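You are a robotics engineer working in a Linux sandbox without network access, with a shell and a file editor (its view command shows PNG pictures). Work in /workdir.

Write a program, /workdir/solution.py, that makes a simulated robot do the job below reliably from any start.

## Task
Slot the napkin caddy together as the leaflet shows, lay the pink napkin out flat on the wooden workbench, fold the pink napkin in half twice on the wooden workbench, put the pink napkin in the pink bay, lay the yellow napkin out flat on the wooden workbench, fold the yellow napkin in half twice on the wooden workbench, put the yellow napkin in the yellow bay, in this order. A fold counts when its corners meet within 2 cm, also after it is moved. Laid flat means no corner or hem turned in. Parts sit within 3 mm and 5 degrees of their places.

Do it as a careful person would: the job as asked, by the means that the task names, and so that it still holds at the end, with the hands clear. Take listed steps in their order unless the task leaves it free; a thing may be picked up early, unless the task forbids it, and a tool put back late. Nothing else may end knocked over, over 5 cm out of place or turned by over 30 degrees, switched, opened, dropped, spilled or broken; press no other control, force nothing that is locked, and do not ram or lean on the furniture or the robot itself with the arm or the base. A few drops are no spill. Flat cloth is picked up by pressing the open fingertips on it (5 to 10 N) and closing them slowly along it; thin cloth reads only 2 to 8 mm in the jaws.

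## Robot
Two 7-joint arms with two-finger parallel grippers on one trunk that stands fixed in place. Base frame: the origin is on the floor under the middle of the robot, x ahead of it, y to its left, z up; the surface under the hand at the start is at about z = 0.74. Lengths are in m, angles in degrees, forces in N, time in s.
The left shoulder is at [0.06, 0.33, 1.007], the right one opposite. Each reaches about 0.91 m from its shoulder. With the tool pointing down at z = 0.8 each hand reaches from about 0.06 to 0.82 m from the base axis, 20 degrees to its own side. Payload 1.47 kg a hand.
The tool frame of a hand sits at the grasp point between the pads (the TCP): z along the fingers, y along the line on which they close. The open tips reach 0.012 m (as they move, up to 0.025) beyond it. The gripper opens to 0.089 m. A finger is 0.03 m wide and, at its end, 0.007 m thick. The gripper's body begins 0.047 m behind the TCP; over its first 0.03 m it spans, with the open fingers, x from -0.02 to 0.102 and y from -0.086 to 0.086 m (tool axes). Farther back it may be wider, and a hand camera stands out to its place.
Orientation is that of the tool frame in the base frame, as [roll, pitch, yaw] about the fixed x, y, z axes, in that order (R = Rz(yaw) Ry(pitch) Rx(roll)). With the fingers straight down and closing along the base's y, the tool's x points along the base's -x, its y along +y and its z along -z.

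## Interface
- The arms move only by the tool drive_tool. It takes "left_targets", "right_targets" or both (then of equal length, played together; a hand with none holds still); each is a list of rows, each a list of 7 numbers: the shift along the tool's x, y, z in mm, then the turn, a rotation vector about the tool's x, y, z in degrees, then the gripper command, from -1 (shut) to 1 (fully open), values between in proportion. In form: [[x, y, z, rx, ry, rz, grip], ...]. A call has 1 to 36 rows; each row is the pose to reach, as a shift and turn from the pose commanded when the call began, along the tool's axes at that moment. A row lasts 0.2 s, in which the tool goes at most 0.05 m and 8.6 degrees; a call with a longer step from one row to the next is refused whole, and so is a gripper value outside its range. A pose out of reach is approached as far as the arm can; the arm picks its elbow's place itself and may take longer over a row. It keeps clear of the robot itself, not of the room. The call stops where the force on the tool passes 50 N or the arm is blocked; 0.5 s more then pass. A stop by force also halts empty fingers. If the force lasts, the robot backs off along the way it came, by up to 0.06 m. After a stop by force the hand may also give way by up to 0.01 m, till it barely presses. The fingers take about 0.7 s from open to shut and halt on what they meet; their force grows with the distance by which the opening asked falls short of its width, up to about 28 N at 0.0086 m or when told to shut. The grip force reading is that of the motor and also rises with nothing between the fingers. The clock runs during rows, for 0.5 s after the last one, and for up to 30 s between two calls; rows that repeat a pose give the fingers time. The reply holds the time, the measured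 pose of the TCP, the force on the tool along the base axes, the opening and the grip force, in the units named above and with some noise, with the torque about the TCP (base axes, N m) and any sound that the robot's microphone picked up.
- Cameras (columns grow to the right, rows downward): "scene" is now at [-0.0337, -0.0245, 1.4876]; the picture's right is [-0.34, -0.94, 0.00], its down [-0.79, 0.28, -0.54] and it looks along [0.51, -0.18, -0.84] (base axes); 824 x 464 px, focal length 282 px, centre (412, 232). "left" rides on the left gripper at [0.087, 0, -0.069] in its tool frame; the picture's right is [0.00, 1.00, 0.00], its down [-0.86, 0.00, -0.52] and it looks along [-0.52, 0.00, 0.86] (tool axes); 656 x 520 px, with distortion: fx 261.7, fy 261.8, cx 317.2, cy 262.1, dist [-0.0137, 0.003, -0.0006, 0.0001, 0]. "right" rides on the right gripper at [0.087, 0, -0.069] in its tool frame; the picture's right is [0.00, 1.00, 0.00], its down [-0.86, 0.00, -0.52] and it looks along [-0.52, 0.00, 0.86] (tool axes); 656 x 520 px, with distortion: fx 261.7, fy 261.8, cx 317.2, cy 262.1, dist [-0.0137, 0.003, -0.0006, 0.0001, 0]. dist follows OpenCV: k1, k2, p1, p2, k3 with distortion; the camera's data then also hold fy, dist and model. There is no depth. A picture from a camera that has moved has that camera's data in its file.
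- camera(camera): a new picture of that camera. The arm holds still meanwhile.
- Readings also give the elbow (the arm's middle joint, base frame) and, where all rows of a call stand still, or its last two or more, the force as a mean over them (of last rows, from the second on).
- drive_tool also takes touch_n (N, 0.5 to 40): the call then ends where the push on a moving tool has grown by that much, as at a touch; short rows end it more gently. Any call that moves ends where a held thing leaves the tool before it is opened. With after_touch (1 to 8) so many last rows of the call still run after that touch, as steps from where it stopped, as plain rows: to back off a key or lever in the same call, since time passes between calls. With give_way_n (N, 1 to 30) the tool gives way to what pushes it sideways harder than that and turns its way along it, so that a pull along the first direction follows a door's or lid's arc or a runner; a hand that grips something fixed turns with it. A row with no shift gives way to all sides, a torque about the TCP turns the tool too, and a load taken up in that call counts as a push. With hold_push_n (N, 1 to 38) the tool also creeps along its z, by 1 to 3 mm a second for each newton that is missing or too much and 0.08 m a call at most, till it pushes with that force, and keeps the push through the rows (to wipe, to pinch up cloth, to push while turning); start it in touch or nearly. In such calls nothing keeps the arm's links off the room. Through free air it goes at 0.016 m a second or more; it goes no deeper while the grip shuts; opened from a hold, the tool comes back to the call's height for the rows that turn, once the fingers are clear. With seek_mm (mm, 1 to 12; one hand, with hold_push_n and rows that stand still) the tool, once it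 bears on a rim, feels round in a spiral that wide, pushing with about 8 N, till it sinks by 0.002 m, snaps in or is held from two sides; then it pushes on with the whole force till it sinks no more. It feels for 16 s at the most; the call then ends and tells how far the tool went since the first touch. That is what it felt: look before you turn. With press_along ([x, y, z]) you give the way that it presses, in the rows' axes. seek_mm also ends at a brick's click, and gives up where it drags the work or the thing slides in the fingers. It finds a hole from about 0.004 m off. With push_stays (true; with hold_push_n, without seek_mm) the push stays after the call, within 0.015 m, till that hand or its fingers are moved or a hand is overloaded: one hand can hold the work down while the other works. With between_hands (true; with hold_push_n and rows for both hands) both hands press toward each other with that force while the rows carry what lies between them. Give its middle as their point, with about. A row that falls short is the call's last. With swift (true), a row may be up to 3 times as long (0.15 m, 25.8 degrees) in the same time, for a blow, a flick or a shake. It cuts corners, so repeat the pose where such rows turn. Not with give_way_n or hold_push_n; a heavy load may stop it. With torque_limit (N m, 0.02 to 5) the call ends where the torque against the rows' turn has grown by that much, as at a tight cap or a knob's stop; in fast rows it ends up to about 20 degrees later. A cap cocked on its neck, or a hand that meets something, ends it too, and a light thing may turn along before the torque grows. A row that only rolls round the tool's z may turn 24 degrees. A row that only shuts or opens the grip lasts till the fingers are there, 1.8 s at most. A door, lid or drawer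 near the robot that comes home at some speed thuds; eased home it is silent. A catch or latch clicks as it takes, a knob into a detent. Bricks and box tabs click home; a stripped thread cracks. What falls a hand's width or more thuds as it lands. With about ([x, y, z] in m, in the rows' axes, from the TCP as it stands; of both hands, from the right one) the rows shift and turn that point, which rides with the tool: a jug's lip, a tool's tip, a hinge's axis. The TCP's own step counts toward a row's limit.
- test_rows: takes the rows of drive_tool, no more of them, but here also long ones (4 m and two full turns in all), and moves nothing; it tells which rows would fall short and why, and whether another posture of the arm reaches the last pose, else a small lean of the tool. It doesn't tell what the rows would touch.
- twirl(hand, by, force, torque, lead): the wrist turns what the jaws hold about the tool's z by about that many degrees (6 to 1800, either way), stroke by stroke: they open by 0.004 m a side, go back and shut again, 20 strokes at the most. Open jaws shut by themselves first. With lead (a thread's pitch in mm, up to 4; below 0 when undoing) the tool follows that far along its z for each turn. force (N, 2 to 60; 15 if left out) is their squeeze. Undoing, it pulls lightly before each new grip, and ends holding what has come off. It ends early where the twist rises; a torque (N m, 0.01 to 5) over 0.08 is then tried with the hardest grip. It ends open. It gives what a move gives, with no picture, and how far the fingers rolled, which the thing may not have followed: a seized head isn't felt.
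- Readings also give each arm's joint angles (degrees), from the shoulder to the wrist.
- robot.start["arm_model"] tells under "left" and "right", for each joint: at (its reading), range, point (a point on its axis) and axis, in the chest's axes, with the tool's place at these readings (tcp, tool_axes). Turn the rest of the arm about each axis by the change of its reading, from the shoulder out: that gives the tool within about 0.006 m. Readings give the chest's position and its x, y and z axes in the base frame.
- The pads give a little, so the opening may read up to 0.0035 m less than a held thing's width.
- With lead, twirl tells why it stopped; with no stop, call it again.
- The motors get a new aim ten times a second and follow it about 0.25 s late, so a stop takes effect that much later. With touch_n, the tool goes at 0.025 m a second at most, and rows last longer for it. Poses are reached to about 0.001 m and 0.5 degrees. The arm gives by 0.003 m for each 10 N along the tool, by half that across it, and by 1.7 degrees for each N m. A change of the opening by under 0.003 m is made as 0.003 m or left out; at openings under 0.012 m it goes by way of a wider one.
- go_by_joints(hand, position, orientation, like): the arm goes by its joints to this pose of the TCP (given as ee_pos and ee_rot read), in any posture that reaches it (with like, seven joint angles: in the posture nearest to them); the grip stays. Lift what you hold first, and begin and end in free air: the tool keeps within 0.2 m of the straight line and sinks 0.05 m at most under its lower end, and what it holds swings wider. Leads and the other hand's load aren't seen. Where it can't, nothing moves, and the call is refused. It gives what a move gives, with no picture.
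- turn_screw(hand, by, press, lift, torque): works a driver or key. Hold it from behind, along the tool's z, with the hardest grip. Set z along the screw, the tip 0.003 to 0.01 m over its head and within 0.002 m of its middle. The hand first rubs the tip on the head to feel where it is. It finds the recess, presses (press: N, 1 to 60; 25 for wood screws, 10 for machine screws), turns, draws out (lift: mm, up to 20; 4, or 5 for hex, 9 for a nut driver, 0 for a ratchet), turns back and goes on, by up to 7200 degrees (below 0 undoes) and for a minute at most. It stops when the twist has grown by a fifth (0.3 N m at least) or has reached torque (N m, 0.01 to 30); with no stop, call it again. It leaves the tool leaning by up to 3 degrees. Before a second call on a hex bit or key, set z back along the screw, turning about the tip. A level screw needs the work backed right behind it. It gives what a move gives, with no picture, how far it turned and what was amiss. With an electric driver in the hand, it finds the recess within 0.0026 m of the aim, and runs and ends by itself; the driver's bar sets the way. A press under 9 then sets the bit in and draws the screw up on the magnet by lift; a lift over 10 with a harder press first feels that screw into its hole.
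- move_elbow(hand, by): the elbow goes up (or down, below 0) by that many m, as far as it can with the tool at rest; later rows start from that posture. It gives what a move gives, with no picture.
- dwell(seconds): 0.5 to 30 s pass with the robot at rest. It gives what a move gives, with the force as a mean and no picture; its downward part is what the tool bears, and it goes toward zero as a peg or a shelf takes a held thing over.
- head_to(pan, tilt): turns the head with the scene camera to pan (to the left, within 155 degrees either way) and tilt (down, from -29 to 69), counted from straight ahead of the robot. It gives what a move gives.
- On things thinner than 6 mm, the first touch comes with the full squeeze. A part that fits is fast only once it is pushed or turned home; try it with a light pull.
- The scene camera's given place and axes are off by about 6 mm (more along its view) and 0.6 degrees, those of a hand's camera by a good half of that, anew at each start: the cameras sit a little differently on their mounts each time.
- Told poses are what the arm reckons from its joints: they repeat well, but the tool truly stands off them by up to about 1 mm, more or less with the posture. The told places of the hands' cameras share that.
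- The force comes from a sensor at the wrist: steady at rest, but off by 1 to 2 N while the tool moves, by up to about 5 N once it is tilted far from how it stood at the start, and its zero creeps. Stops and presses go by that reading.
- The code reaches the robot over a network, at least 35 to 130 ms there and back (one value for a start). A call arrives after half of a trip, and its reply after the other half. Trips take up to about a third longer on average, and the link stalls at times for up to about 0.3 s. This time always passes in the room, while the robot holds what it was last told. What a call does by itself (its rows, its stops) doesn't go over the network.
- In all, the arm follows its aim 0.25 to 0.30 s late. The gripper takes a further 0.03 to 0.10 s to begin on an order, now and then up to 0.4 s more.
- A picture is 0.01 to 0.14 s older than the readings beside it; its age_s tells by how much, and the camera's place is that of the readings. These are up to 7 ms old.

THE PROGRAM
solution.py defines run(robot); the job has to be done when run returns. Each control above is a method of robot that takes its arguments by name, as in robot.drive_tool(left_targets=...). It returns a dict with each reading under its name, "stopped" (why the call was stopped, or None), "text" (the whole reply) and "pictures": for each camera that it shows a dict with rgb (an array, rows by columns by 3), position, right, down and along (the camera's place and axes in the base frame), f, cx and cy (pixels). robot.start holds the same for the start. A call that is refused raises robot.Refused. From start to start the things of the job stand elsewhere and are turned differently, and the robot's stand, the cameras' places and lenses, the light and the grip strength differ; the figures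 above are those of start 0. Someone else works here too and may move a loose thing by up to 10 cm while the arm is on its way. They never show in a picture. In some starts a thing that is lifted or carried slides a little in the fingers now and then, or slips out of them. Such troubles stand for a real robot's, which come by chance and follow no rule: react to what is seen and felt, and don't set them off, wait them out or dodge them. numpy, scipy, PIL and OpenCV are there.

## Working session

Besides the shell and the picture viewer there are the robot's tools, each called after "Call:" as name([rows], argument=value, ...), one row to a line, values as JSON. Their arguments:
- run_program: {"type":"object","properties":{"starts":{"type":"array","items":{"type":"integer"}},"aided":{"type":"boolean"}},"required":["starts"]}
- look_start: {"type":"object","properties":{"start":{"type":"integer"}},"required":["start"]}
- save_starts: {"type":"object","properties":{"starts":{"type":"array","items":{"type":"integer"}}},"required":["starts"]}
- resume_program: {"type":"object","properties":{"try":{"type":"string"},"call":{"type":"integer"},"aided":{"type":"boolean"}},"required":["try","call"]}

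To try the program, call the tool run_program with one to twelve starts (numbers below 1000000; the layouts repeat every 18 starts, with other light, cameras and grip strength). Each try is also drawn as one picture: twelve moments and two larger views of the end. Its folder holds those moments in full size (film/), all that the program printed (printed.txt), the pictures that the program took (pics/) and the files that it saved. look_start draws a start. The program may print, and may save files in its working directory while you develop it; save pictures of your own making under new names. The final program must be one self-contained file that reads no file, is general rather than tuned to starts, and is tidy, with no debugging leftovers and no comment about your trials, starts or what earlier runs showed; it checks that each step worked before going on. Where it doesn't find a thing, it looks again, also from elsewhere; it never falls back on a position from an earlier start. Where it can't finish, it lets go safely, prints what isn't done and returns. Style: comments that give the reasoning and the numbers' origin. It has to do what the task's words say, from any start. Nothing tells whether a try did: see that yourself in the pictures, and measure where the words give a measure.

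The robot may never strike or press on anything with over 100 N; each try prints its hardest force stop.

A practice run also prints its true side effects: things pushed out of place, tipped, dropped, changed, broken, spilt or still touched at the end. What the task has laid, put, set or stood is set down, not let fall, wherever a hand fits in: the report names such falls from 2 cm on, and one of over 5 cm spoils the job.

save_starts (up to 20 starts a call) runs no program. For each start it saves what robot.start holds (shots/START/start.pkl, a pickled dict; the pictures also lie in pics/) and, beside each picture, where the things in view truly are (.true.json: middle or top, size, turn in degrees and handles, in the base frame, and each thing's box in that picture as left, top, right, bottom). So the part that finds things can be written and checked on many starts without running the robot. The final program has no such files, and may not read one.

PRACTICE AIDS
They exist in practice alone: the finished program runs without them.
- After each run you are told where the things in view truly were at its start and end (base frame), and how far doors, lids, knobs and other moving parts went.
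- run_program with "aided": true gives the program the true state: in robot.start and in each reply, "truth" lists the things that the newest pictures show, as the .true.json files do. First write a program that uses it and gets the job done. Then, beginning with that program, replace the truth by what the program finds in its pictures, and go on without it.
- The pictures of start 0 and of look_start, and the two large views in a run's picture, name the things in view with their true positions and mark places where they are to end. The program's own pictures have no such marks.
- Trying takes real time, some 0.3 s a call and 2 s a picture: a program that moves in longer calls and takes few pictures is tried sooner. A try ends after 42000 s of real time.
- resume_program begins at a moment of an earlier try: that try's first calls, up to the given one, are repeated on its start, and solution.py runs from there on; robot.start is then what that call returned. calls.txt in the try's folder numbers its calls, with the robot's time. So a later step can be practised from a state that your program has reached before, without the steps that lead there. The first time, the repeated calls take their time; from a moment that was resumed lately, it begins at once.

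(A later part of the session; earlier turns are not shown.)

View /workdir/dev/v.png

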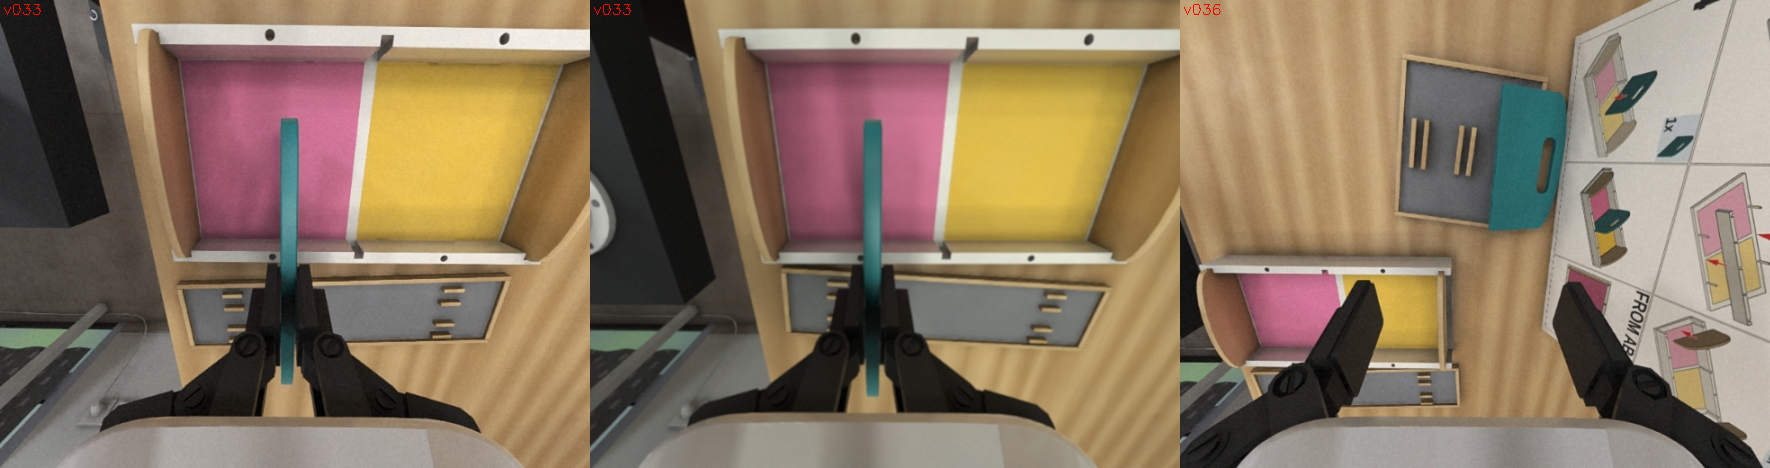

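```bash
cd /workdir; wc -l dev/p*.py; cat dev/p1_core.py dev/p2_camera.py
```

```text
   172 dev/p1_core.py
   128 dev/p2_camera.py
    86 dev/p3_hands.py
   174 dev/p4_shapes.py
   345 dev/p5_assembly.py
   186 dev/p6_outline.py
   286 dev/p7_cloth.py
   430 dev/p7_flatten.py
   243 dev/p8_fold.py
    39 dev/p9_run.py
  2089 total
import itertools

import cv2
import numpy as np
from scipy import ndimage
from scipy.optimize import least_squares
from scipy.spatial import cKDTree
from scipy.spatial.transform import Rotation

HANDS = ("left", "right")
SHOULDER = {"left": np.array([0.06, 0.33]), "right": np.array([0.06, -0.33])}
FULL_GAP = 0.089                            # the gripper's widest opening
TIP_REACH = 0.025                           # beyond the TCP, at all openings up to 0.04
CAMERA_IN_TOOL = np.array([0.087, 0.0, -0.069])
FINGERS_DOWN = np.diag([-1.0, 1.0, -1.0])   # tool axes at yaw 0: the camera is on the robot's side
KEEP = np.nan                               # in a pose: leave this number as it is


class Failed(Exception):
    """A step that could not be done; the message says which."""


def unit(v):
    return np.asarray(v, float) / max(np.linalg.norm(v), 1e-12)


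def heading(v):
    return np.degrees(np.arctan2(v[1], v[0]))


def direction(degrees):
    return np.array([np.cos(np.radians(degrees)), np.sin(np.radians(degrees))])


def wrap(degrees, period=360.0):
    return (degrees + period / 2) % period - period / 2


def turn_z(degrees):
    return Rotation.from_euler("z", degrees, degrees=True).as_matrix()


def pose(xy=(KEEP, KEEP), z=KEEP, yaw=KEEP, pitch=KEEP, roll=KEEP, gap=KEEP):
    """A hand's pose as 7 numbers. Yaw is not wrapped, so that it also tells the wrist's winding;
    pitch leans the fingers to the camera's side, roll along the closing line; gap 0 is shut."""
    return np.array([xy[0], xy[1], z, yaw, pitch, roll, gap], float)


def tool_axes(q):
    return Rotation.from_euler("ZYX", [q[3], q[4], -q[5]], degrees=True).as_matrix() @ FINGERS_DOWN


def wrist_middle(hand, xy):
    """The yaw at which the last joint is in the middle of its range: camera away from the shoulder."""
    return heading(np.asarray(xy[:2]) - SHOULDER[hand]) + (180.0 if hand == "left" else -180.0)


class Arms:
    """Moves the hands through poses in the base frame and keeps the newest readings."""

    def __init__(self, robot):
        self.robot = robot
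        self.reading = robot.start if "left_ee_pos" in robot.start else robot.dwell(seconds=0.5)
        self.gap = {h: self.opening(h) * (self.opening(h) > 0.012) for h in HANDS}
        self.aim = {h: self.at(h) for h in HANDS}

    def opening(self, hand):
        return self.reading[hand + "_opening"]

    def force(self, hand):
        return np.array(self.reading.get(hand + "_mean force", self.reading[hand + "_contact_force"]))

    def torque(self, hand):
        return np.array(self.reading[hand + "_ft_torque"])

    def axes(self, hand):
        return Rotation.from_euler("xyz", self.reading[hand + "_ee_rot"], degrees=True).as_matrix()

    def at(self, hand):
        """The measured pose, with the yaw unwrapped by the last joint's angle."""
        place = np.array(self.reading[hand + "_ee_pos"])
        yaw, pitch, roll = Rotation.from_matrix(self.axes(hand) @ FINGERS_DOWN).as_euler("ZYX", degrees=True)
        wrist = self.reading[hand + "_joint angles"][6]
        near = wrist_middle(hand, place) + (wrist if hand == "left" else -wrist)
        return pose(place, place[2], near + wrap(yaw - near), pitch, -roll, self.gap[hand])

    def arrived(self, hand, planned=None):
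        """Keeps track of the commanded pose, from which rows count. The tool lands up to 0.5 mm and
        0.25 degrees beside it, anew each time, so the readings only correct it by a third."""
        self.aim[hand] = self.at(hand)
        if planned is not None:
            off = self.aim[hand] - planned
            if np.abs(off[:3]).max() < 0.0015 and np.abs(off[3:6]).max() < 0.7:
                self.aim[hand] = planned + off / 3

    def rows(self, hand, poses):
        origin, axes = self.aim[hand][:3], tool_axes(self.aim[hand])
        return [[*(axes.T @ (q[:3] - origin) * 1000),
                 *Rotation.from_matrix(axes.T @ tool_axes(q)).as_rotvec(degrees=True),
                 float(np.clip(2 * q[6] / FULL_GAP - 1, -1, 1))] for q in poses]

    def sample(self, paths, step, turn):
        """Cuts the hands' paths into rows that are played together. The gap changes at the
        start of a leg, since in-between openings under 12 mm make the fingers open again."""
        last = {h: self.aim[h] for h in paths}
        samples = {h: [] for h in paths}
        for leg in zip(*paths.values()):
            goal = {h: np.where(np.isnan(q), last[h], q) for h, q in zip(paths, leg)}
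            change = [goal[h] - last[h] for h in paths]
            count = max(max(np.linalg.norm(d[:3]) / step, np.linalg.norm(d[3:6]) / turn) for d in change)
            count = max(1, int(np.ceil(count - 1e-6)))
            for h in paths:
                part = np.linspace(last[h], goal[h], count + 1)[1:]
                part[:, 6] = goal[h][6]
                samples[h].extend(part)
            last = goal
        return samples

    def move(self, paths, step=0.04, turn=7.0, again=True, **options):
        """Plays {hand: [poses]}; step and turn are per row of 0.2 s. Returns why it stopped, or None."""
        samples = self.sample(paths, step, turn)
        total = len(next(iter(samples.values())))
        # A call has 36 rows, and its rotation vectors are only safe up to half a turn.
        chunk = 36 if turn <= 8 else 7
        for first in range(0, total, chunk):
            part = {h: samples[h][first:first + chunk] for h in paths}
            self.reading = self.robot.drive_tool(**{h + "_targets": self.rows(h, part[h]) for h in paths}, **options)
            for h in paths:
                self.gap[h] = part[h][-1][6]
                self.arrived(h, None if self.reading["stopped"] else part[h][-1])
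            if self.reading["stopped"]:
                return self.reading["stopped"]
        # After a press the commanded pose lies some mm inside the work, so the next move falls short once.
        ends = {h: [samples[h][-1]] for h in paths}
        if again and not options and any(np.linalg.norm(self.aim[h][:3] - ends[h][0][:3]) > 0.003 for h in paths):
            return self.move(ends, again=False)
        return None

    def go(self, hand, *poses, **options):
        return self.move({hand: poses}, **options)

    def shift(self, hand, by, **options):
        goal = self.aim[hand].copy()
        goal[:3] += by
        return self.go(hand, goal, **options)

    def still(self, gaps, **options):
        """Rows that stand still and only set the gaps: {hand: [gap, ...]}."""
        rows = {h + "_targets": [[0] * 6 + [float(np.clip(2 * g / FULL_GAP - 1, -1, 1))] for g in gaps[h]] for h in gaps}
        self.reading = self.robot.drive_tool(**rows, **options)
        for h in gaps:
            self.gap[h] = self.aim[h][6] = gaps[h][-1]
            self.arrived(h, None if options else self.aim[h])
        return self.reading["stopped"]

    def swing(self, hand, goal):
        """To a pose by the joints, elbow straight up. Rows alone let the elbow wander, and near the
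        shoulder that can leave the first joint at its end."""
        mirror = 1 if hand == "right" else -1
        like = [mirror * heading(goal[:2] - SHOULDER[hand]), 20, 0, 100, 0, 70, mirror * (wrist_middle(hand, goal) - goal[3])]
        turn = Rotation.from_matrix(tool_axes(goal)).as_euler("xyz", degrees=True)
        try:
            self.reading = self.robot.go_by_joints(hand=hand, position=goal[:3].tolist(), orientation=turn.tolist(), like=like)
            self.arrived(hand, np.append(goal[:6], self.gap[hand]))
        except self.robot.Refused:
            self.go(hand, goal)

    def rest(self, seconds=0.5):
        self.reading = self.robot.dwell(seconds=seconds)

    def picture(self, camera):
        return self.robot.camera(camera=camera)["pictures"][camera]


class Frame:
    """A rigid placement: an origin and three axes (columns) in the base frame."""

    def __init__(self, origin, axes):
        self.origin, self.axes = np.array(origin, float), axes

    @classmethod
    def level(cls, xy, z, yaw):
        return cls([xy[0], xy[1], z], turn_z(yaw))

    @property
    def xy(self):
        return self.origin[:2]

    @property
    def yaw(self):
        return heading(self.axes[:, 0])

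    def out(self, local):
        return self.origin + np.asarray(local, float) @ self.axes.T

    def into(self, points):
        return (np.asarray(points, float) - self.origin) @ self.axes

    def nudged(self, six):
        """Shifted (mm) and turned (degrees) along and about its own axes."""
        return Frame(self.out(np.asarray(six[:3]) / 1000), self.axes @ Rotation.from_rotvec(six[3:], degrees=True).as_matrix())

    def carried(self, before, after):
        """Where this frame gets to if it rides on something that goes from before to after."""
        return Frame(after.out(before.into(self.origin)), after.axes @ before.axes.T @ self.axes)


class View:
    """One picture with its camera: maps between base-frame points and pixels."""

    def __init__(self, picture, camera="scene", mount=np.zeros(6)):
        self.rgb, self.camera = picture["rgb"], camera
        axes = np.column_stack([picture["right"], picture["down"], picture["along"]])
        self.told = Frame(picture["position"], Rotation.from_matrix(axes).as_matrix())
        self.frame = self.told.nudged(mount)
        self.lens = np.array([[picture["f"], 0, picture["cx"]], [0, picture.get("fy", picture["f"]), picture["cy"]], [0, 0, 1]])
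        self.dist = np.array(picture.get("dist", np.zeros(5)), float)
        self.smooth = cv2.GaussianBlur(self.rgb.astype(np.float32), (0, 0), 0.7)
        self.wood = wood_hue(self.rgb)

    def project(self, points):
        local = self.frame.into(points)
        depth = np.maximum(local[..., 2], 1e-4)
        x, y = np.clip(local[..., 0] / depth, -2, 2), np.clip(local[..., 1] / depth, -2, 2)
        k1, k2, p1, p2, k3 = self.dist
        r2 = x * x + y * y
        radial = 1 + r2 * (k1 + r2 * (k2 + r2 * k3))
        u = x * radial + 2 * p1 * x * y + p2 * (r2 + 2 * x * x)
        v = y * radial + p1 * (r2 + 2 * y * y) + 2 * p2 * x * y
        return np.stack([u * self.lens[0, 0] + self.lens[0, 2], v * self.lens[1, 1] + self.lens[1, 2]], -1)

    def sees(self, pixels):
        """True where a pixel is in the picture and clear of the hand's own wide-open fingers."""
        u, v = pixels[..., 0], pixels[..., 1]
        inside = (u > 1) & (v > 1) & (u < self.rgb.shape[1] - 2) & (v < self.rgb.shape[0] - 2)
        if self.camera == "scene":
            return inside
        # The open fingers rise from row 440 to row 295, 85 to 190 px either side of the middle.
        side = np.abs(u - self.lens[0, 2])
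        return inside & (v < 440) & ((v < 290) | (side < 75) | (side > 150 + 1.1 * (v - 290)))

    def rays(self, pixels):
        flat = cv2.undistortPoints(np.asarray(pixels, float).reshape(-1, 1, 2), self.lens, self.dist).reshape(-1, 2)
        return np.column_stack([flat, np.ones(len(flat))]) @ self.frame.axes.T

    def on_plane(self, pixels, z):
        rays = self.rays(pixels)
        return self.frame.origin + rays * ((z - self.frame.origin[2]) / rays[:, 2])[:, None]


class TopView:
    """A picture redrawn as a map of a level plane: rows run along x, columns along y."""

    def __init__(self, view, centre, half, z, cell=0.001):
        self.view, self.cell, self.z = view, cell, z
        self.corner = np.asarray(centre[:2]) - half
        count = (2 * np.broadcast_to(half, 2) / cell).astype(int)
        grid = self.place(np.moveaxis(np.indices(count), 0, -1))
        pixels = view.project(np.dstack([grid, np.full(count, z)])).astype(np.float32)
        self.rgb = cv2.remap(view.rgb, pixels[..., 0], pixels[..., 1], cv2.INTER_CUBIC)
        self.seen = view.sees(pixels)
        self.wood = view.wood
        self.grid = grid

    def place(self, cells):
        return self.corner + np.asarray(cells) * self.cell

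    def sample(self, image, places):
        cells = (np.asarray(places) - self.corner) / self.cell
        return ndimage.map_coordinates(image.astype(np.float32), np.moveaxis(cells, -1, 0), order=1)


def hues(rgb, blur=0.8):
    """Log ratios red/green and green/blue: shade leaves them alone, a colour cast only shifts them."""
    logs = np.log(cv2.GaussianBlur(rgb.astype(np.float32), (0, 0), blur) + 4.0)
    return logs[..., 0] - logs[..., 1], logs[..., 1] - logs[..., 2]


def wood_hue(rgb):
    """The bench's two ratios and its brightness in this picture; it is the commonest tan thing in view."""
    red, green = hues(rgb)
    tan = (red > 0.05) & (red < 0.4) & (green > 0.18) & (green < 0.58) & (rgb.max(2) > 60)
    if tan.sum() < 500:
        return 0.2, 0.37, 130.0
    return np.median(red[tan]), np.median(green[tan]), np.median(rgb[..., 1][tan])


def colour_masks(rgb, wood):
    """Sorts pixels by their ratios, counted from the bench's: pink is at (+0.4, -0.55), yellow at
    (0, +0.5), teal at (-1, -0.3), white and grey at (-0.18, -0.31). The cuts lie half way."""
    red, green = hues(rgb)
    red, green, light = red - wood[0], green - wood[1], rgb[..., 1] / wood[2]
    lit = rgb.max(2) > 30
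    plain = lit & (np.abs(red + 0.18) < 0.13) & (np.abs(green + 0.33) < 0.17)
    return {"pink": lit & (red - green > 0.45) & (red > 0.08),
            "yellow": lit & (red - green < -0.25) & (red > -0.2) & (green > 0.22),
            "teal": lit & (red < -0.55) & (green < 0),
            "wood": lit & (np.abs(red) < 0.13) & (np.abs(green) < 0.17),
            "white": plain & (light > 0.95),
            "grey": plain & (light <= 0.95)}
```

```bash
cd /workdir; cat dev/p3_hands.py dev/p4_shapes.py
```

```text
BENCH = 0.74
TRAVEL_Z = 0.93             # a board in the hand then clears the divider's top (0.848) by 15 mm
PARKING = {"left": pose((0.27, 0.47), 1.0, 110.0, 0, 0), "right": pose((0.27, -0.55), 1.0, -110.0, 0, 0)}


def other(hand):
    return HANDS[hand == "left"]


def reach_left(hand, q):
    """Metres of reach to spare. From the arm model: the wrist's centre is 0.247 behind the TCP and
    0.076 beside the tool's axis, and upper arm and forearm span 0.645."""
    along = tool_axes(q)[:, 2]
    wrist = q[:3] - 0.247 * along - [*SHOULDER[hand], 1.007]
    return 0.645 - np.hypot(np.linalg.norm(wrist - (wrist @ along) * along) - 0.076, wrist @ along)


def room_left(hand, q):
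    """Metres to spare toward the shoulder: the elbow folds no further than to 0.18 from it at the
    bench's level, and to 0.12 at 0.3 above."""
    wrist = q[:2] - 0.247 * tool_axes(q)[:2, 2]
    return np.linalg.norm(wrist - SHOULDER[hand]) - np.interp(q[2], (0.766, 1.05), (0.18, 0.12))


def reachable(hand, q, room=0.005):
    return reach_left(hand, q) > 0.008 and room_left(hand, q) > room and abs(q[3] - wrist_middle(hand, q)) < 168


def wound(hand, xy, yaw, period=360.0):
    """Of the yaws that differ by whole periods, the one that leaves the wrist most room."""
    middle = wrist_middle(hand, xy)
    return middle + wrap(yaw - middle, period)


def look_pose(hand, xy, height, yaw, pitch=13.0):
    """The camera above a place, or as near to that as the arm gets. Leaning by 13 degrees puts
    the place in the middle of that part of the picture which the fingers leave free."""
    q = pose(xy, BENCH + height, yaw, pitch, 0, FULL_GAP)
    q[:3] -= tool_axes(q) @ CAMERA_IN_TOOL
    while reach_left(hand, q) < 0.015:
        q[:2] += 0.01 * unit(SHOULDER[hand] - q[:2])
    while room_left(hand, q) < 0.01:
        q[0] += 0.01
    return q


class Worker(Arms):
    """The arms with their cameras, and what has been learnt about the bench so far."""

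    def __init__(self, robot):
        super().__init__(robot)
        self.mounts = {camera: np.zeros(6) for camera in (*HANDS, "scene")}
        self.parked = set()
        self.caddy = None
        self.last_seen = {}

    def tool(self, hand):
        return Frame(self.at(hand)[:3], self.axes(hand))

    def view(self, camera):
        return View(self.picture(camera), camera, self.mounts[camera])

    def travel(self, goals, height=TRAVEL_Z):
        """Empty hands go up, across and down to {hand: pose}."""
        self.parked -= set(goals)
        far = [h for h, q in goals.items() if np.linalg.norm(q[:2] - self.aim[h][:2]) > 0.1 or abs(q[3] - self.aim[h][3]) > 40]
        low = [h for h in goals if self.aim[h][2] < (height if h in far else min(height, goals[h][2])) - 0.01]
        if low:
            self.move({h: [pose(z=height)] for h in low})
        for h in far:
            self.swing(h, np.where(np.arange(7) == 2, max(height, goals[h][2]), goals[h]))
        return self.move({h: [pose(q, max(q[2], self.aim[h][2]), *q[3:]), q, q] for h, q in goals.items()})

    def park(self, *hands):
        goals = {h: PARKING[h] for h in hands if h not in self.parked}
        if goals:
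            self.travel(goals)
            self.parked |= set(goals)

    def look(self, hand, xy, height, yaw, pitch=13.0):
        """A picture from above a place, with the other hand out of the way."""
        self.park(other(hand))
        self.travel({hand: look_pose(hand, xy, height, yaw, pitch)})
        return self.view(hand)


# Sizes of the caddy's parts and trays, measured on close pictures. Each thing's frame lies in the
# middle of its underside, with x along its length; the base's x points from the pink bay to the yellow.
BASE_Z = BENCH + 0.008      # top of the base, on which the parts end up
TRAY_Z = BENCH + 0.006      # floors of the trays
BAY_X = 0.0835              # bay middles, dowels and holes lie this far from the middle
SIDE_Y = 0.087              # a side's middle plane, from the base's axis
DOWEL_HEIGHT = 0.022        # where a dowel's tip has its full width
END_X = 0.167               # the end grooves
BOARD_PITCH = 0.06          # spacing of the boards in their tray

# Weights of red, green and blue that make a thing brighter than what lies round it.
CONTRAST = {"pink": (1, -1, 0), "yellow": (0.5, 0.5, -1), "white": (0, 0.5, 0.5), "grey": (-1, 0, 1),
            "teal": (-1, 1, 0), "wood on grey": (1, 0, -1), "wood on pink": (-1, 2, -1)}


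def box(x, y, half_x, half_y):
    return np.array([x, y]) + np.array([[-1, -1], [1, -1], [1, 1], [-1, 1]]) * [half_x, half_y]


def edge(corners, height, contrast, spacing=0.004, closed=True):
    """Rows of (point, tangent, contrast weights) along a line that has the thing on its left."""
    ends = np.roll(corners, -1, 0) if closed else corners[1:]
    rows = []
    for a, b in zip(corners, ends):
        count = max(1, int(np.linalg.norm(b - a) / spacing))
        for t in (np.arange(count) + 1) / (count + 1):
            x, y = a + t * (b - a)
            rows.append([x, y, height(x) if callable(height) else height, *unit(b - a), 0, *CONTRAST[contrast]])
    return np.array(rows)


class Shape:
    """How a thing looks from above: coloured patches to search for, and edges to measure by."""

    def __init__(self, name, z, edges, patches=(), top=0.0, height=0.0, thickness=0.0):
        self.name, self.z, self.edges = name, z, np.vstack(edges)
        self.patches, self.top = patches, top
        self.height, self.thickness = height, thickness


def side_shape():
    """A side with its grooves toward +y: 362 x 12 x 32 mm, grooves 9 x 7 mm, holes of 6.8 mm."""
    inner = [[x + dx, y] for x in (END_X, 0, -END_X) for dx, y in ((0.0045, 0.006), (0.0045, -0.001), (-0.0045, -0.001), (-0.0045, 0.006))]
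    outline = np.array([[-0.181, -0.006], [0.181, -0.006], [0.181, 0.006], *inner, [-0.181, 0.006]])
    holes = [[x, 0] + 0.00345 * direction(np.arange(360, 0, -22.5)).T for x in (-BAY_X, BAY_X)]
    grooves = [edge(np.array(inner[k:k + 4]), 0.032, "white", 0.0015, closed=False) for k in (0, 4, 8)]
    patches = [(("white",), box(0, 0, 0.18, 0.005), 1.0), (("white",), box(0, 0.022, 0.17, 0.005), -0.3),
               (("white",), box(0, -0.022, 0.17, 0.005), -0.3),
               (("white",), box(0.195, 0, 0.01, 0.005), -0.2), (("white",), box(-0.195, 0, 0.01, 0.005), -0.2),
               (("pink", "yellow"), box(0, 0, 0.17, 0.02), -2.0)]
    return Shape("side", TRAY_Z, [edge(outline, 0.032, "white"), *grooves, *(edge(h, 0.032, "white") for h in holes)],
                 patches, top=0.032, height=0.032, thickness=0.012)


def board_shape(name, height, contrast, in_tray=False):
    """A board of 175 x 8 mm whose top is an elliptic arch that drops by 24 mm to the ends.
    In the tray its ends are lost against the rim, so the floor's edges stand in for them."""
    def arch(x):
        return height - 0.024 * (1 - np.sqrt(max(1 - (x / 0.0875) ** 2, 0)))

    def both(start, stop, *style):
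        return [edge(np.array([start, stop]) * s, *style, closed=False) for s in (1, -1)]
    faces = both([-0.082, -0.004], [0.082, -0.004], arch, contrast, 0.003)
    if in_tray:
        ends = both([0.094, -0.022], [0.094, 0.022], 0, "grey", 0.003)
    else:
        ends = both([0.0875, -0.003], [0.0875, 0.003], height - 0.024, contrast, 0.0006)
    patches = [(("teal",), box(0, 0, 0.08, 0.02), 1.0)]         # only the divider is ever searched for by itself
    return Shape(name, TRAY_Z, faces + ends, patches, 0.05, height, 0.008)


BASE = Shape("caddy", BASE_Z,
             [edge(box(-BAY_X, 0, 0.078, 0.081), 0, "pink"), edge(box(BAY_X, 0, 0.078, 0.081), 0, "yellow")],
             [(("pink",), box(-BAY_X, 0, 0.076, 0.079), 0.5), (("yellow",), box(BAY_X, 0, 0.076, 0.079), 0.5),
              (("pink", "yellow"), box(0, 0.095, 0.17, 0.01), -0.2), (("pink", "yellow"), box(0, -0.095, 0.17, 0.01), -0.2)])
SIDE = side_shape()
DIVIDER = board_shape("divider", 0.1, "teal", in_tray=True)
END_BOARD = board_shape("end board", 0.06, "wood on grey", in_tray=True)
# The tray's x runs from the first end board to the divider; the boards stand across it.
BOARD_TRAY = Shape("board tray", TRAY_Z,
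                   [edge(box(0, 0, 0.084, 0.094), 0, "grey")],
                   [(("grey", "teal"), box(0, 0, 0.082, 0.094), 0.8), (("teal",), box(0.072, 0, 0.012, 0.085), 0.4),
                    (("grey",), box(-0.095, 0, 0.01, 0.1), -0.3), (("grey", "teal"), box(-0.02, 0.107, 0.07, 0.01), -0.3),
                    (("grey", "teal"), box(-0.02, -0.107, 0.07, 0.01), -0.3)])


def search(view, shape, centre, half, cell=0.004):
    """Slides and turns a shape's patches over a top view. Returns the best level frame and its score."""
    top = TopView(view, centre, half, shape.z + shape.top, cell)
    masks = colour_masks(top.rgb, top.wood)
    layers = [(np.any([masks[c] for c in colours], 0) & top.seen).astype(np.float32) for colours, _, _ in shape.patches]
    size = int(0.22 / cell)

    def best_at(yaw):
        score = 0
        for layer, (_, corners, weight) in zip(layers, shape.patches):
            kernel = np.zeros((2 * size + 1, 2 * size + 1), np.uint8)
            cells = corners @ turn_z(yaw)[:2, :2].T / cell + size
            cv2.fillPoly(kernel, [np.round(cells[:, ::-1] * 16).astype(np.int32)], 1, shift=4)
            score = score + weight * cv2.filter2D(layer, -1, kernel.astype(np.float32) / kernel.sum(), borderType=cv2.BORDER_CONSTANT)
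        where = np.unravel_index(score.argmax(), score.shape)
        return score[where], yaw, top.place(where)

    rough = max(map(best_at, np.arange(-180, 180, 6.0)), key=lambda found: found[0])
    score, yaw, xy = max(map(best_at, rough[1] + np.arange(-4, 4.5, 1.0)), key=lambda found: found[0])
    return Frame.level(xy, shape.z, yaw), score


def edge_hits(view, shape, frame, reach):
    """Looks across each of a shape's edge points, within reach (m), for the sharpest fall in contrast.
    Returns the points that have one, the pixels where it is, and the edge's normals there."""
    points = frame.out(shape.edges[:, :3])
    pixels = view.project(points)
    along = view.project(points + 0.001 * shape.edges[:, 3:6] @ frame.axes.T) - pixels
    normals = along[:, ::-1] * [-1, 1] / (np.linalg.norm(along, axis=1, keepdims=True) + 1e-9)
    span = np.clip(reach * view.lens[0, 0] / np.linalg.norm(points - view.frame.origin, axis=1), 1.5, 29)
    steps = np.arange(-30, 30.1, 0.2)
    probe = (pixels[:, None] + steps[:, None] * normals[:, None]).astype(np.float32)
    profile = np.einsum("nsc,nc->ns", cv2.remap(view.smooth, probe[..., 0], probe[..., 1], cv2.INTER_CUBIC), shape.edges[:, 6:])
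    steps, fall = steps[5:-5], profile[:, :-10] - profile[:, 10:]
    fall[np.abs(steps) > span[:, None]] = 0
    offset = steps[fall.argmax(1)]
    inside = (pixels > 3).all(1) & (pixels < [view.rgb.shape[1] - 4, min(view.rgb.shape[0] - 4, 460)]).all(1)
    good = inside & (fall.max(1) > 7) & (np.abs(offset) < span - 0.3)     # 7 grey levels: well above the grain
    return shape.edges[good, :3], (pixels + offset[:, None] * normals)[good], normals[good]


def misses(view, frame, hits):
    points, pixels, normals = hits
    return ((view.project(frame.out(points)) - pixels) * normals).sum(1)


def fit(view, shape, frame, doubt=(20, 20, 0, 0, 0, 10), reaches=(0.008, 0.003, 0.0012)):
    """Settles a shape on its edges. doubt tells how far (mm, degrees) each of the frame's six freedoms
    may be off. Returns the frame and the edge points that lie within 0.8 px of the picture's."""
    doubt, change = np.array(doubt, float), np.zeros(6)
    for reach in reaches:
        hits = edge_hits(view, shape, frame.nudged(change * doubt), reach)

        def residual(change):
            return np.concatenate([misses(view, frame.nudged(change * doubt), hits), 0.5 * change])
        change = least_squares(residual, change, loss="cauchy", f_scale=max(0.4, 250 * reach), max_nfev=40).x
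    frame = frame.nudged(change * doubt)
    return frame, hits[0][np.abs(misses(view, frame, hits)) < 0.8]


def calibrate(pictures, base):
    """Finds how each hand's camera really sits on its mount, from several pictures of the base.
    The mounts are off by about 4 mm and 0.4 degrees, each told pose by 0.4 mm and 0.05 degrees.
    Returns the base, the mounts, and the most that any picture had to be shifted (mm)."""
    views, hits = [], []
    for view in pictures:
        own, _ = fit(view, BASE, base, (20, 20, 5, 1, 1, 10), (0.02, 0.008, 0.003))
        found = edge_hits(view, BASE, own, 0.0015)
        good = np.abs(misses(view, own, found)) < 0.8
        if good.sum() > 100:            # a third of the base's edge points
            views.append(view)
            hits.append([part[good] for part in found])
    if min(sum(view.camera == h for view in views) for h in HANDS) < 4:
        return base, None, np.inf
    doubt = np.array([20, 20, 0.3, 0.03, 0.03, 10] + [4, 4, 5, 0.4, 0.4, 0.4] * 2 + [0.4, 0.4, 0.4, 0.05, 0.05, 0.05] * len(views))

    def residual(change):
        values = (change * doubt).reshape(-1, 6)
        frame = base.nudged(values[0])
        for view, own in zip(views, values[3:]):
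            view.frame = view.told.nudged(values[1 + HANDS.index(view.camera)]).nudged(own)
        # Edges are found to 0.2 px, but neighbouring points err alike: each counts as 0.5 px.
        return np.concatenate([misses(view, frame, h) / 0.5 for view, h in zip(views, hits)] + [change])

    values = (least_squares(residual, np.zeros(len(doubt)), max_nfev=15).x * doubt).reshape(-1, 6)
    return base.nudged(values[0]), dict(zip(HANDS, values[1:3])), np.abs(values[3:, :3]).max()
```

```bash
cd /workdir; cat dev/p5_assembly.py
```

```text
BENCH_MIDDLE, BENCH_HALF = (0.55, -0.2), np.array([0.4, 0.8])      # all that the arms can work on
LOOKOUTS = [("right", (0.5, -0.3)), ("left", (0.5, 0.1)), ("right", (0.45, -0.65))]
OVER_PARTS = 0.89           # fingertips reach 0.025 lower, and the tallest part stands up to 0.848


def nearer_hand(xy):
    return min(HANDS, key=lambda h: np.linalg.norm(SHOULDER[h] - xy[:2]))


def places_to_try(worker, shape, last=None):
    """Where a thing may be: where it last was, else as the head sees it, else as the hands see it from high up."""
    if last is not None:
        yield last
    worker.park(*HANDS)
    yield search(worker.view("scene"), shape, BENCH_MIDDLE, BENCH_HALF, 0.005)[0]
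    for hand, xy in LOOKOUTS:
        found, score = search(worker.look(hand, xy, 0.42, wound(hand, xy, 180)), shape, xy, np.array([0.35, 0.5]))
        if score > 0.5:
            yield found


def from_above(worker, frame, height, hand=None):
    """A picture of a thing with its length across the picture, where the lens sees farthest."""
    hand = hand or nearer_hand(frame.xy)
    return worker.look(hand, frame.xy, height, wound(hand, frame.xy, frame.yaw + 90, 180))


def base_in(view, guess):
    """The base as this picture shows it, or None. It is searched for anew if it isn't at the guess."""
    for attempt in range(2):
        frame, points = fit(view, BASE, guess)
        # Of 316 edge points, a hand with a part in it still leaves over 130 in view, on both bays.
        if len(points) > 110 and min((points[:, 0] > 0).sum(), (points[:, 0] < 0).sum()) > 25:
            return frame
        if attempt == 0:
            guess, _ = search(view, BASE, guess.xy, 0.32)
    return None


def find_caddy(worker, hand=None):
    for guess in places_to_try(worker, BASE, worker.caddy):
        view = from_above(worker, guess, 0.3, hand)
        found = base_in(view, guess)
        if found is not None:
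            worker.caddy = found
            return view
    raise Failed("the caddy's base was not found")


def calibrate_cameras(worker):
    """Each hand looks at the base from several sides and heights, also off its middle, or a turn of the
    camera could not be told from a turn of the base. If it is moved meanwhile, the pictures disagree."""
    plan = {"left": ((-0.12, 0.1, 90, 0.32), (0.12, 0.12, 90, 0.32), (0, 0, 90, 0.18), (0, 0.05, 15, 0.3), (0, 0.15, 185, 0.28)),
            "right": ((0.12, 0, -90, 0.3), (-0.12, 0, -90, 0.3), (0, 0, -90, 0.18), (0, -0.12, -180, 0.28), (0, 0, -270, 0.28))}
    for _ in range(3):
        find_caddy(worker)
        views = [worker.look(hand, worker.caddy.xy + [x, y], height, yaw) for hand in HANDS for x, y, yaw, height in plan[hand]]
        base, mounts, strain = calibrate(views, worker.caddy)
        log('CAL', base.origin, base.yaw, mounts, strain)
        if strain < 1.5:
            worker.mounts.update(mounts)
            worker.caddy = Frame.level(base.xy, BASE_Z, base.yaw)
            return
    raise Failed("the hand cameras could not be calibrated")


def find_side(worker):
    """A side that stands beside the base, with its grooves toward its frame's +y."""
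    for guess in places_to_try(worker, SIDE, worker.last_seen.get(SIDE)):
        view = from_above(worker, guess, 0.28)
        guess, _ = search(view, SIDE, guess.xy, 0.3, 0.003)
        frame, points = max((fit(view, SIDE, guess.nudged([0, 0, 0, 0, 0, turn])) for turn in (0, 180)), key=lambda f: len(f[1]))
        log('side', frame.origin, frame.yaw, len(points))
        if len(points) > 0.65 * len(SIDE.edges) and abs(worker.caddy.into(frame.origin)[1]) > SIDE_Y + 0.01:
            worker.last_seen[SIDE] = frame
            return frame
    raise Failed("a side was not found")


def board_in(view, shape, guess, reach):
    """A board that stands in its tray near the guess, or None. Both faces of its top must show
    farther out than the cleats that hold it, which would else pass for a board."""
    frame, _ = fit(view, shape, guess, reaches=(reach, 0.005, 0.003))
    top = edge_hits(view, shape, frame, 0.003)[0]
    top = top[(top[:, 2] > 0) & (np.abs(top[:, 0]) > 0.04)]
    log(shape.name, frame.origin, frame.yaw, (top[:, 1] > 0).sum(), (top[:, 1] < 0).sum())
    return frame if min((top[:, 1] > 0).sum(), (top[:, 1] < 0).sum()) > 6 else None


def find_board(worker, shape):
    """The divider, or the nearer of the end boards that are left in the tray."""
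    for guess in places_to_try(worker, DIVIDER, worker.last_seen.get(DIVIDER)):
        xy = guess.xy - [BOARD_PITCH, 0]
        hand = nearer_hand(xy)
        inward = 90 if hand == "left" else -90          # the camera leads, which saves reach
        view = worker.look(hand, xy, 0.34, inward)
        tray, score = search(view, BOARD_TRAY, xy, 0.25)
        log('tray', tray.origin, tray.yaw, score)
        if score < 0.65:
            continue
        slots = [tray.nudged([1000 * BOARD_PITCH * k, 0, 0, 0, 0, 90]) for k in (-1, 0, 1)]
        worker.last_seen[DIVIDER] = slots[2]
        for slot in slots[2:] if shape is DIVIDER else slots[:2]:
            view = worker.look(hand, slot.xy, 0.27, inward + wrap(slot.yaw - 90, 180))
            frame = board_in(view, shape, slot, 0.018)
            if frame is not None:
                return frame
    raise Failed("the " + shape.name + " was not found")


def grip_pose(hand, shape, frame, flip, pitch, gap=0.0):
    """Over a part's middle, with the fingertips 20 mm down its faces."""
    return pose(frame.xy, frame.origin[2] + shape.height + 0.005, wound(hand, frame.xy, frame.yaw + flip), pitch, 0, gap)


def sighting_place(caddy, shape, target, camera_side):
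    """Where a held part stands out against the base: a side over the bays, a board with the end
    that is under the camera over the pink one. Its underside then clears the sides by 13 mm."""
    if shape is SIDE:
        spot = caddy.out(caddy.into(target.origin) * [1, 0.6, 1])
    else:
        spot = caddy.out([-0.07, 0, 0]) - 0.06 * np.append(unit(camera_side[:2]), 0)
    return Frame(spot + [0, 0, 0.045], target.axes)


def choose_grip(caddy, shape, source, targets):
    """The place, hand, way round and lean with which the arm reaches all it has to, as upright as may be."""
    options = []
    for target, hand, flip, pitch in itertools.product(targets, HANDS, (0, 180), (0, 10, 20, 30, 40, 50)):
        sighted = sighting_place(caddy, shape, target, -direction(target.yaw + flip))
        poses = [grip_pose(hand, shape, frame, flip, pitch) for frame in (source, sighted, target)]
        if all(reachable(hand, pose(q, z, *q[3:]), 0.04) for q in poses for z in (q[2], TRAVEL_Z)):
            winding = max(abs(q[3] - wrist_middle(hand, q)) for q in poses)
            spare = min(reach_left(hand, q) for q in poses)
            cost = pitch + np.abs(np.diff([q[3] for q in poses])).sum() / 4 + winding / 20 - 200 * min(spare, 0.05)
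            options.append((cost, len(options), (target, hand, flip, pitch)))
    if not options:
        raise Failed("no hand reaches both the " + shape.name + " and its place")
    return min(options)[2]


class Carried:
    """A rigid part in a hand."""

    def __init__(self, worker, hand, shape, frame):
        self.worker, self.hand, self.shape = worker, hand, shape
        self.seen_at(frame)

    def seen_at(self, frame):
        self.part, self.tool = frame, self.worker.tool(self.hand)

    def frame(self):
        return self.part.carried(self.tool, self.worker.tool(self.hand))

    def held(self):
        return abs(self.worker.opening(self.hand) - self.shape.thickness) < 0.003

    def pose_for(self, frame):
        """The hand's pose that brings the part to a frame."""
        tool = self.tool.carried(self.part, frame)
        yaw, pitch, roll = Rotation.from_matrix(tool.axes @ FINGERS_DOWN).as_euler("ZYX", degrees=True)
        return pose(tool.xy, tool.origin[2], wound(self.hand, tool.xy, yaw), pitch, -roll, 0)

    def bring(self, goal, height):
        self.worker.go(self.hand, pose(z=height), pose(goal, height, *goal[3:]), goal, goal, goal, step=0.03)
        return self.held()


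def take_part(worker, hand, shape, frame, flip, pitch):
    """Looks once more from just above, then grips and lifts a little. Returns None if that fails."""
    worker.park(other(hand))
    grip = grip_pose(hand, shape, frame, flip, pitch, 0.03)
    worker.travel({hand: pose(grip, OVER_PARTS, *grip[3:])})
    view = worker.view(hand)
    if shape is SIDE:
        frame, points = fit(view, SIDE, frame)
        frame = frame if len(points) > 90 else None
    else:
        frame = board_in(view, shape, frame, 0.008)
    if frame is None:
        return None
    grip = grip_pose(hand, shape, frame, flip, pitch, 0.03)
    worker.go(hand, pose(grip, OVER_PARTS, *grip[3:]))
    if not worker.go(hand, grip, step=0.01, touch_n=8):
        worker.still({hand: [0, 0]})
        part = Carried(worker, hand, shape, frame)
        if part.held():
            worker.shift(hand, [0, 0, 0.02], step=0.01)
        if part.held():
            return part
    worker.still({hand: [0.03]})
    worker.go(hand, pose(z=OVER_PARTS))
    return None


def sight(part, place):
    """Measures the held part and the base in one picture, so that the camera's own error drops out."""
    worker, hand, shape = part.worker, part.hand, part.shape
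    model = SIDE if shape is SIDE else board_shape(shape.name, shape.height, "teal" if shape is DIVIDER else "wood on pink")
    for _ in range(4):
        target = place(worker.caddy)
        camera_side = tool_axes(part.pose_for(target))[:, 0]
        if not part.bring(part.pose_for(sighting_place(worker.caddy, shape, target, camera_side)), TRAVEL_Z):
            return False
        view = worker.view(hand)
        base = base_in(view, worker.caddy)
        if base is None:
            worker.go(hand, pose(z=1.02), pose(), pose())
            worker.caddy = base_in(worker.view(hand), worker.caddy) or worker.caddy
            continue
        moved = np.linalg.norm(base.xy - worker.caddy.xy)
        log('base', (worker.caddy.into(base.origin) * 1000).round(2), base.yaw - worker.caddy.yaw)
        worker.caddy = base
        if moved < 0.015:
            # The pads fix a part across its thickness; along them it may have slid.
            doubt = (10, 1, 3, 0, 3, 0.5) if shape is SIDE else (10, 1, 0, 0, 0, 0.5)
            found, points = fit(view, model, part.frame(), doubt, (0.012 if shape is SIDE else 0.006, 0.003, 0.0012))
            log('held', (part.frame().into(found.origin) * 1000).round(2), Rotation.from_matrix(part.frame().axes.T @ found.axes).as_rotvec(degrees=True).round(2), len(points), (np.abs(points[:, 0]) > 0.087).sum())
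            if len(points) > 30:
                part.seen_at(found)
            return True
    return False


def caught_ends(shape, off):
    """Which ends of a part land on the rim if it is off by (along, across, across at an end through a
    turn). Grooves leave 0.5 mm each way; the dowels' round tips guide a hole in from a little farther."""
    ends = np.array([-1, 1])
    along, across = off[..., :1], np.abs(off[..., 1:2] + ends * off[..., 2:])
    return np.hypot(along, across) > 0.0008 if shape is SIDE else (ends * along > 0.0005) | (across > 0.0005)


def feel_in(part, seat):
    """Dips the part 2 mm into its joints, no more: on a rim it would tip in the pads. Force and torque tell
    which end is caught, that rules out guesses at the true seat, and the best one left is tried next."""
    worker, hand = part.worker, part.hand
    rim = DOWEL_HEIGHT if part.shape is SIDE else SIDE.height
    along, across, _ = turn_z(seat[3]).T
    to_pose = np.zeros((3, 7))
    to_pose[0, :3], to_pose[1, :3], to_pose[2, 3] = along, across, np.degrees(1 / BAY_X)
    guesses = np.random.default_rng(0).normal(0, [0.0009, 0.0008, 0.0005], (1500, 3))
    odds, aim = np.ones(len(guesses)), np.zeros(3)
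    for _ in range(8):
        above = seat + aim @ to_pose + pose((0, 0), rim + 0.005, 0, 0, 0, 0)
        worker.go(hand, pose(z=max(above[2], worker.aim[hand][2])), pose(above, KEEP, *above[3:]), above, above, above, step=0.03)
        force, torque = worker.force(hand), worker.torque(hand)
        for height in (0.002, 0, -0.0022):
            worker.go(hand, pose(z=seat[2] + rim + height), pose(), pose(), pose())
            push = (worker.force(hand) - force)[2]
            if push > 1.3:              # three times the noise of a reading at rest
                break
        else:
            return True
        lever = -(worker.torque(hand) - torque) @ across / push
        off = worker.at(hand) - seat
        off = np.array([off[:3] @ along, off[:3] @ across, np.radians(off[3]) * BAY_X])
        log('caught', (aim * 1000).round(2), (off * 1000).round(2), height, push, lever)
        odds *= np.where((caught_ends(part.shape, off - guesses) == [lever < 0.035, lever > -0.035]).all(1), 1, 0.05)
        aim = guesses[(~caught_ends(part.shape, guesses[:, None] - guesses).any(2) @ odds).argmax()]
    return False


def press_home(part, seat):
    """Down to the base and a firm push. True if the part got there, give or take a slide in the pads."""
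    worker, hand = part.worker, part.hand
    worker.go(hand, pose(z=seat[2] - 0.004), step=0.004, touch_n=8)
    log('down', (worker.at(hand) - seat) * [1000, 1000, 1000, 1, 1, 1, 1])
    if worker.at(hand)[2] - seat[2] < 0.008:
        worker.still({hand: [0] * 4}, hold_push_n=12, press_along=(tool_axes(seat).T @ [0, 0, -1]).tolist())
    return part.held() and worker.at(hand)[2] - seat[2] < 0.006


def put_back(part, source):
    """Stands a part where it came from, which also sets it straight for the next grip."""
    worker, hand, goal = part.worker, part.hand, part.pose_for(source)
    if part.held() and part.bring(pose(goal, goal[2] + 0.025, *goal[3:]), TRAVEL_Z):
        worker.go(hand, pose(z=goal[2] - 0.004), step=0.004, touch_n=8)
    worker.still({hand: [0.03]})
    worker.go(hand, pose(z=TRAVEL_Z))


def check_top(worker, hand, shape, place):
    """Presses on a part's top with the shut fingertips: that seats it and measures its height."""
    touching = BASE_Z + shape.height + TIP_REACH
    worker.go(hand, pose(z=touching + 0.02))
    upright = pose(place.xy, touching + 0.012, worker.aim[hand][3], 0, 0, 0.03)
    if not reachable(hand, upright):
        worker.park(hand)
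        hand = other(hand)
        upright[3] = wound(hand, place.xy, place.yaw, 180)
    worker.travel({hand: upright})
    worker.still({hand: [0]})
    worker.go(hand, pose(z=touching - 0.008), step=0.004, touch_n=10)
    proud = worker.at(hand)[2] - touching
    log('top', proud * 1000)
    worker.go(hand, pose(z=OVER_PARTS + 0.01))
    if abs(proud) > 0.003:
        raise Failed("the %s stands %.0f mm off its seat" % (shape.name, proud * 1000))


def fit_part(worker, shape, source, places):
    """Takes a part and seats it at one of the places (functions of the base's frame), which it returns."""
    targets = [place(worker.caddy) for place in places]
    target, hand, flip, pitch = choose_grip(worker.caddy, shape, source, targets)
    place = places[targets.index(target)]
    log('GRIP', shape.name, hand, flip, pitch)
    part = take_part(worker, hand, shape, source, flip, pitch)
    if part is None:
        return None
    source = part.part
    for _ in range(2):
        if not sight(part, place):
            break
        seat = part.pose_for(place(worker.caddy))
        if feel_in(part, seat) and press_home(part, seat):
            worker.still({hand: [0.03]})
            check_top(worker, hand, shape, place(worker.caddy))
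            return place
    put_back(part, source)
    return None


def assemble(worker):
    """The leaflet's order: both sides with their grooves inward, both end boards, then the divider."""
    def at(x, y, yaw):
        return lambda base: base.nudged([1000 * x, 1000 * y, 0, 0, 0, yaw])

    steps = ((SIDE, [(0, -SIDE_Y, [0]), (0, SIDE_Y, [180])]),
             (END_BOARD, [(END_X, 0, [90, -90]), (-END_X, 0, [90, -90])]),
             (DIVIDER, [(0, 0, [90, -90])]))
    for shape, spots in steps:
        failures = 0
        while spots:
            source = find_side(worker) if shape is SIDE else find_board(worker, shape)
            places = {at(x, y, yaw): (x, y, yaws) for x, y, yaws in spots for yaw in yaws}
            done = fit_part(worker, shape, source, list(places))
            if done:
                spots.remove(places[done])
            else:
                failures += 1
                if failures > 4:
                    raise Failed("the " + shape.name + " could not be fitted")
                find_caddy(worker)
```

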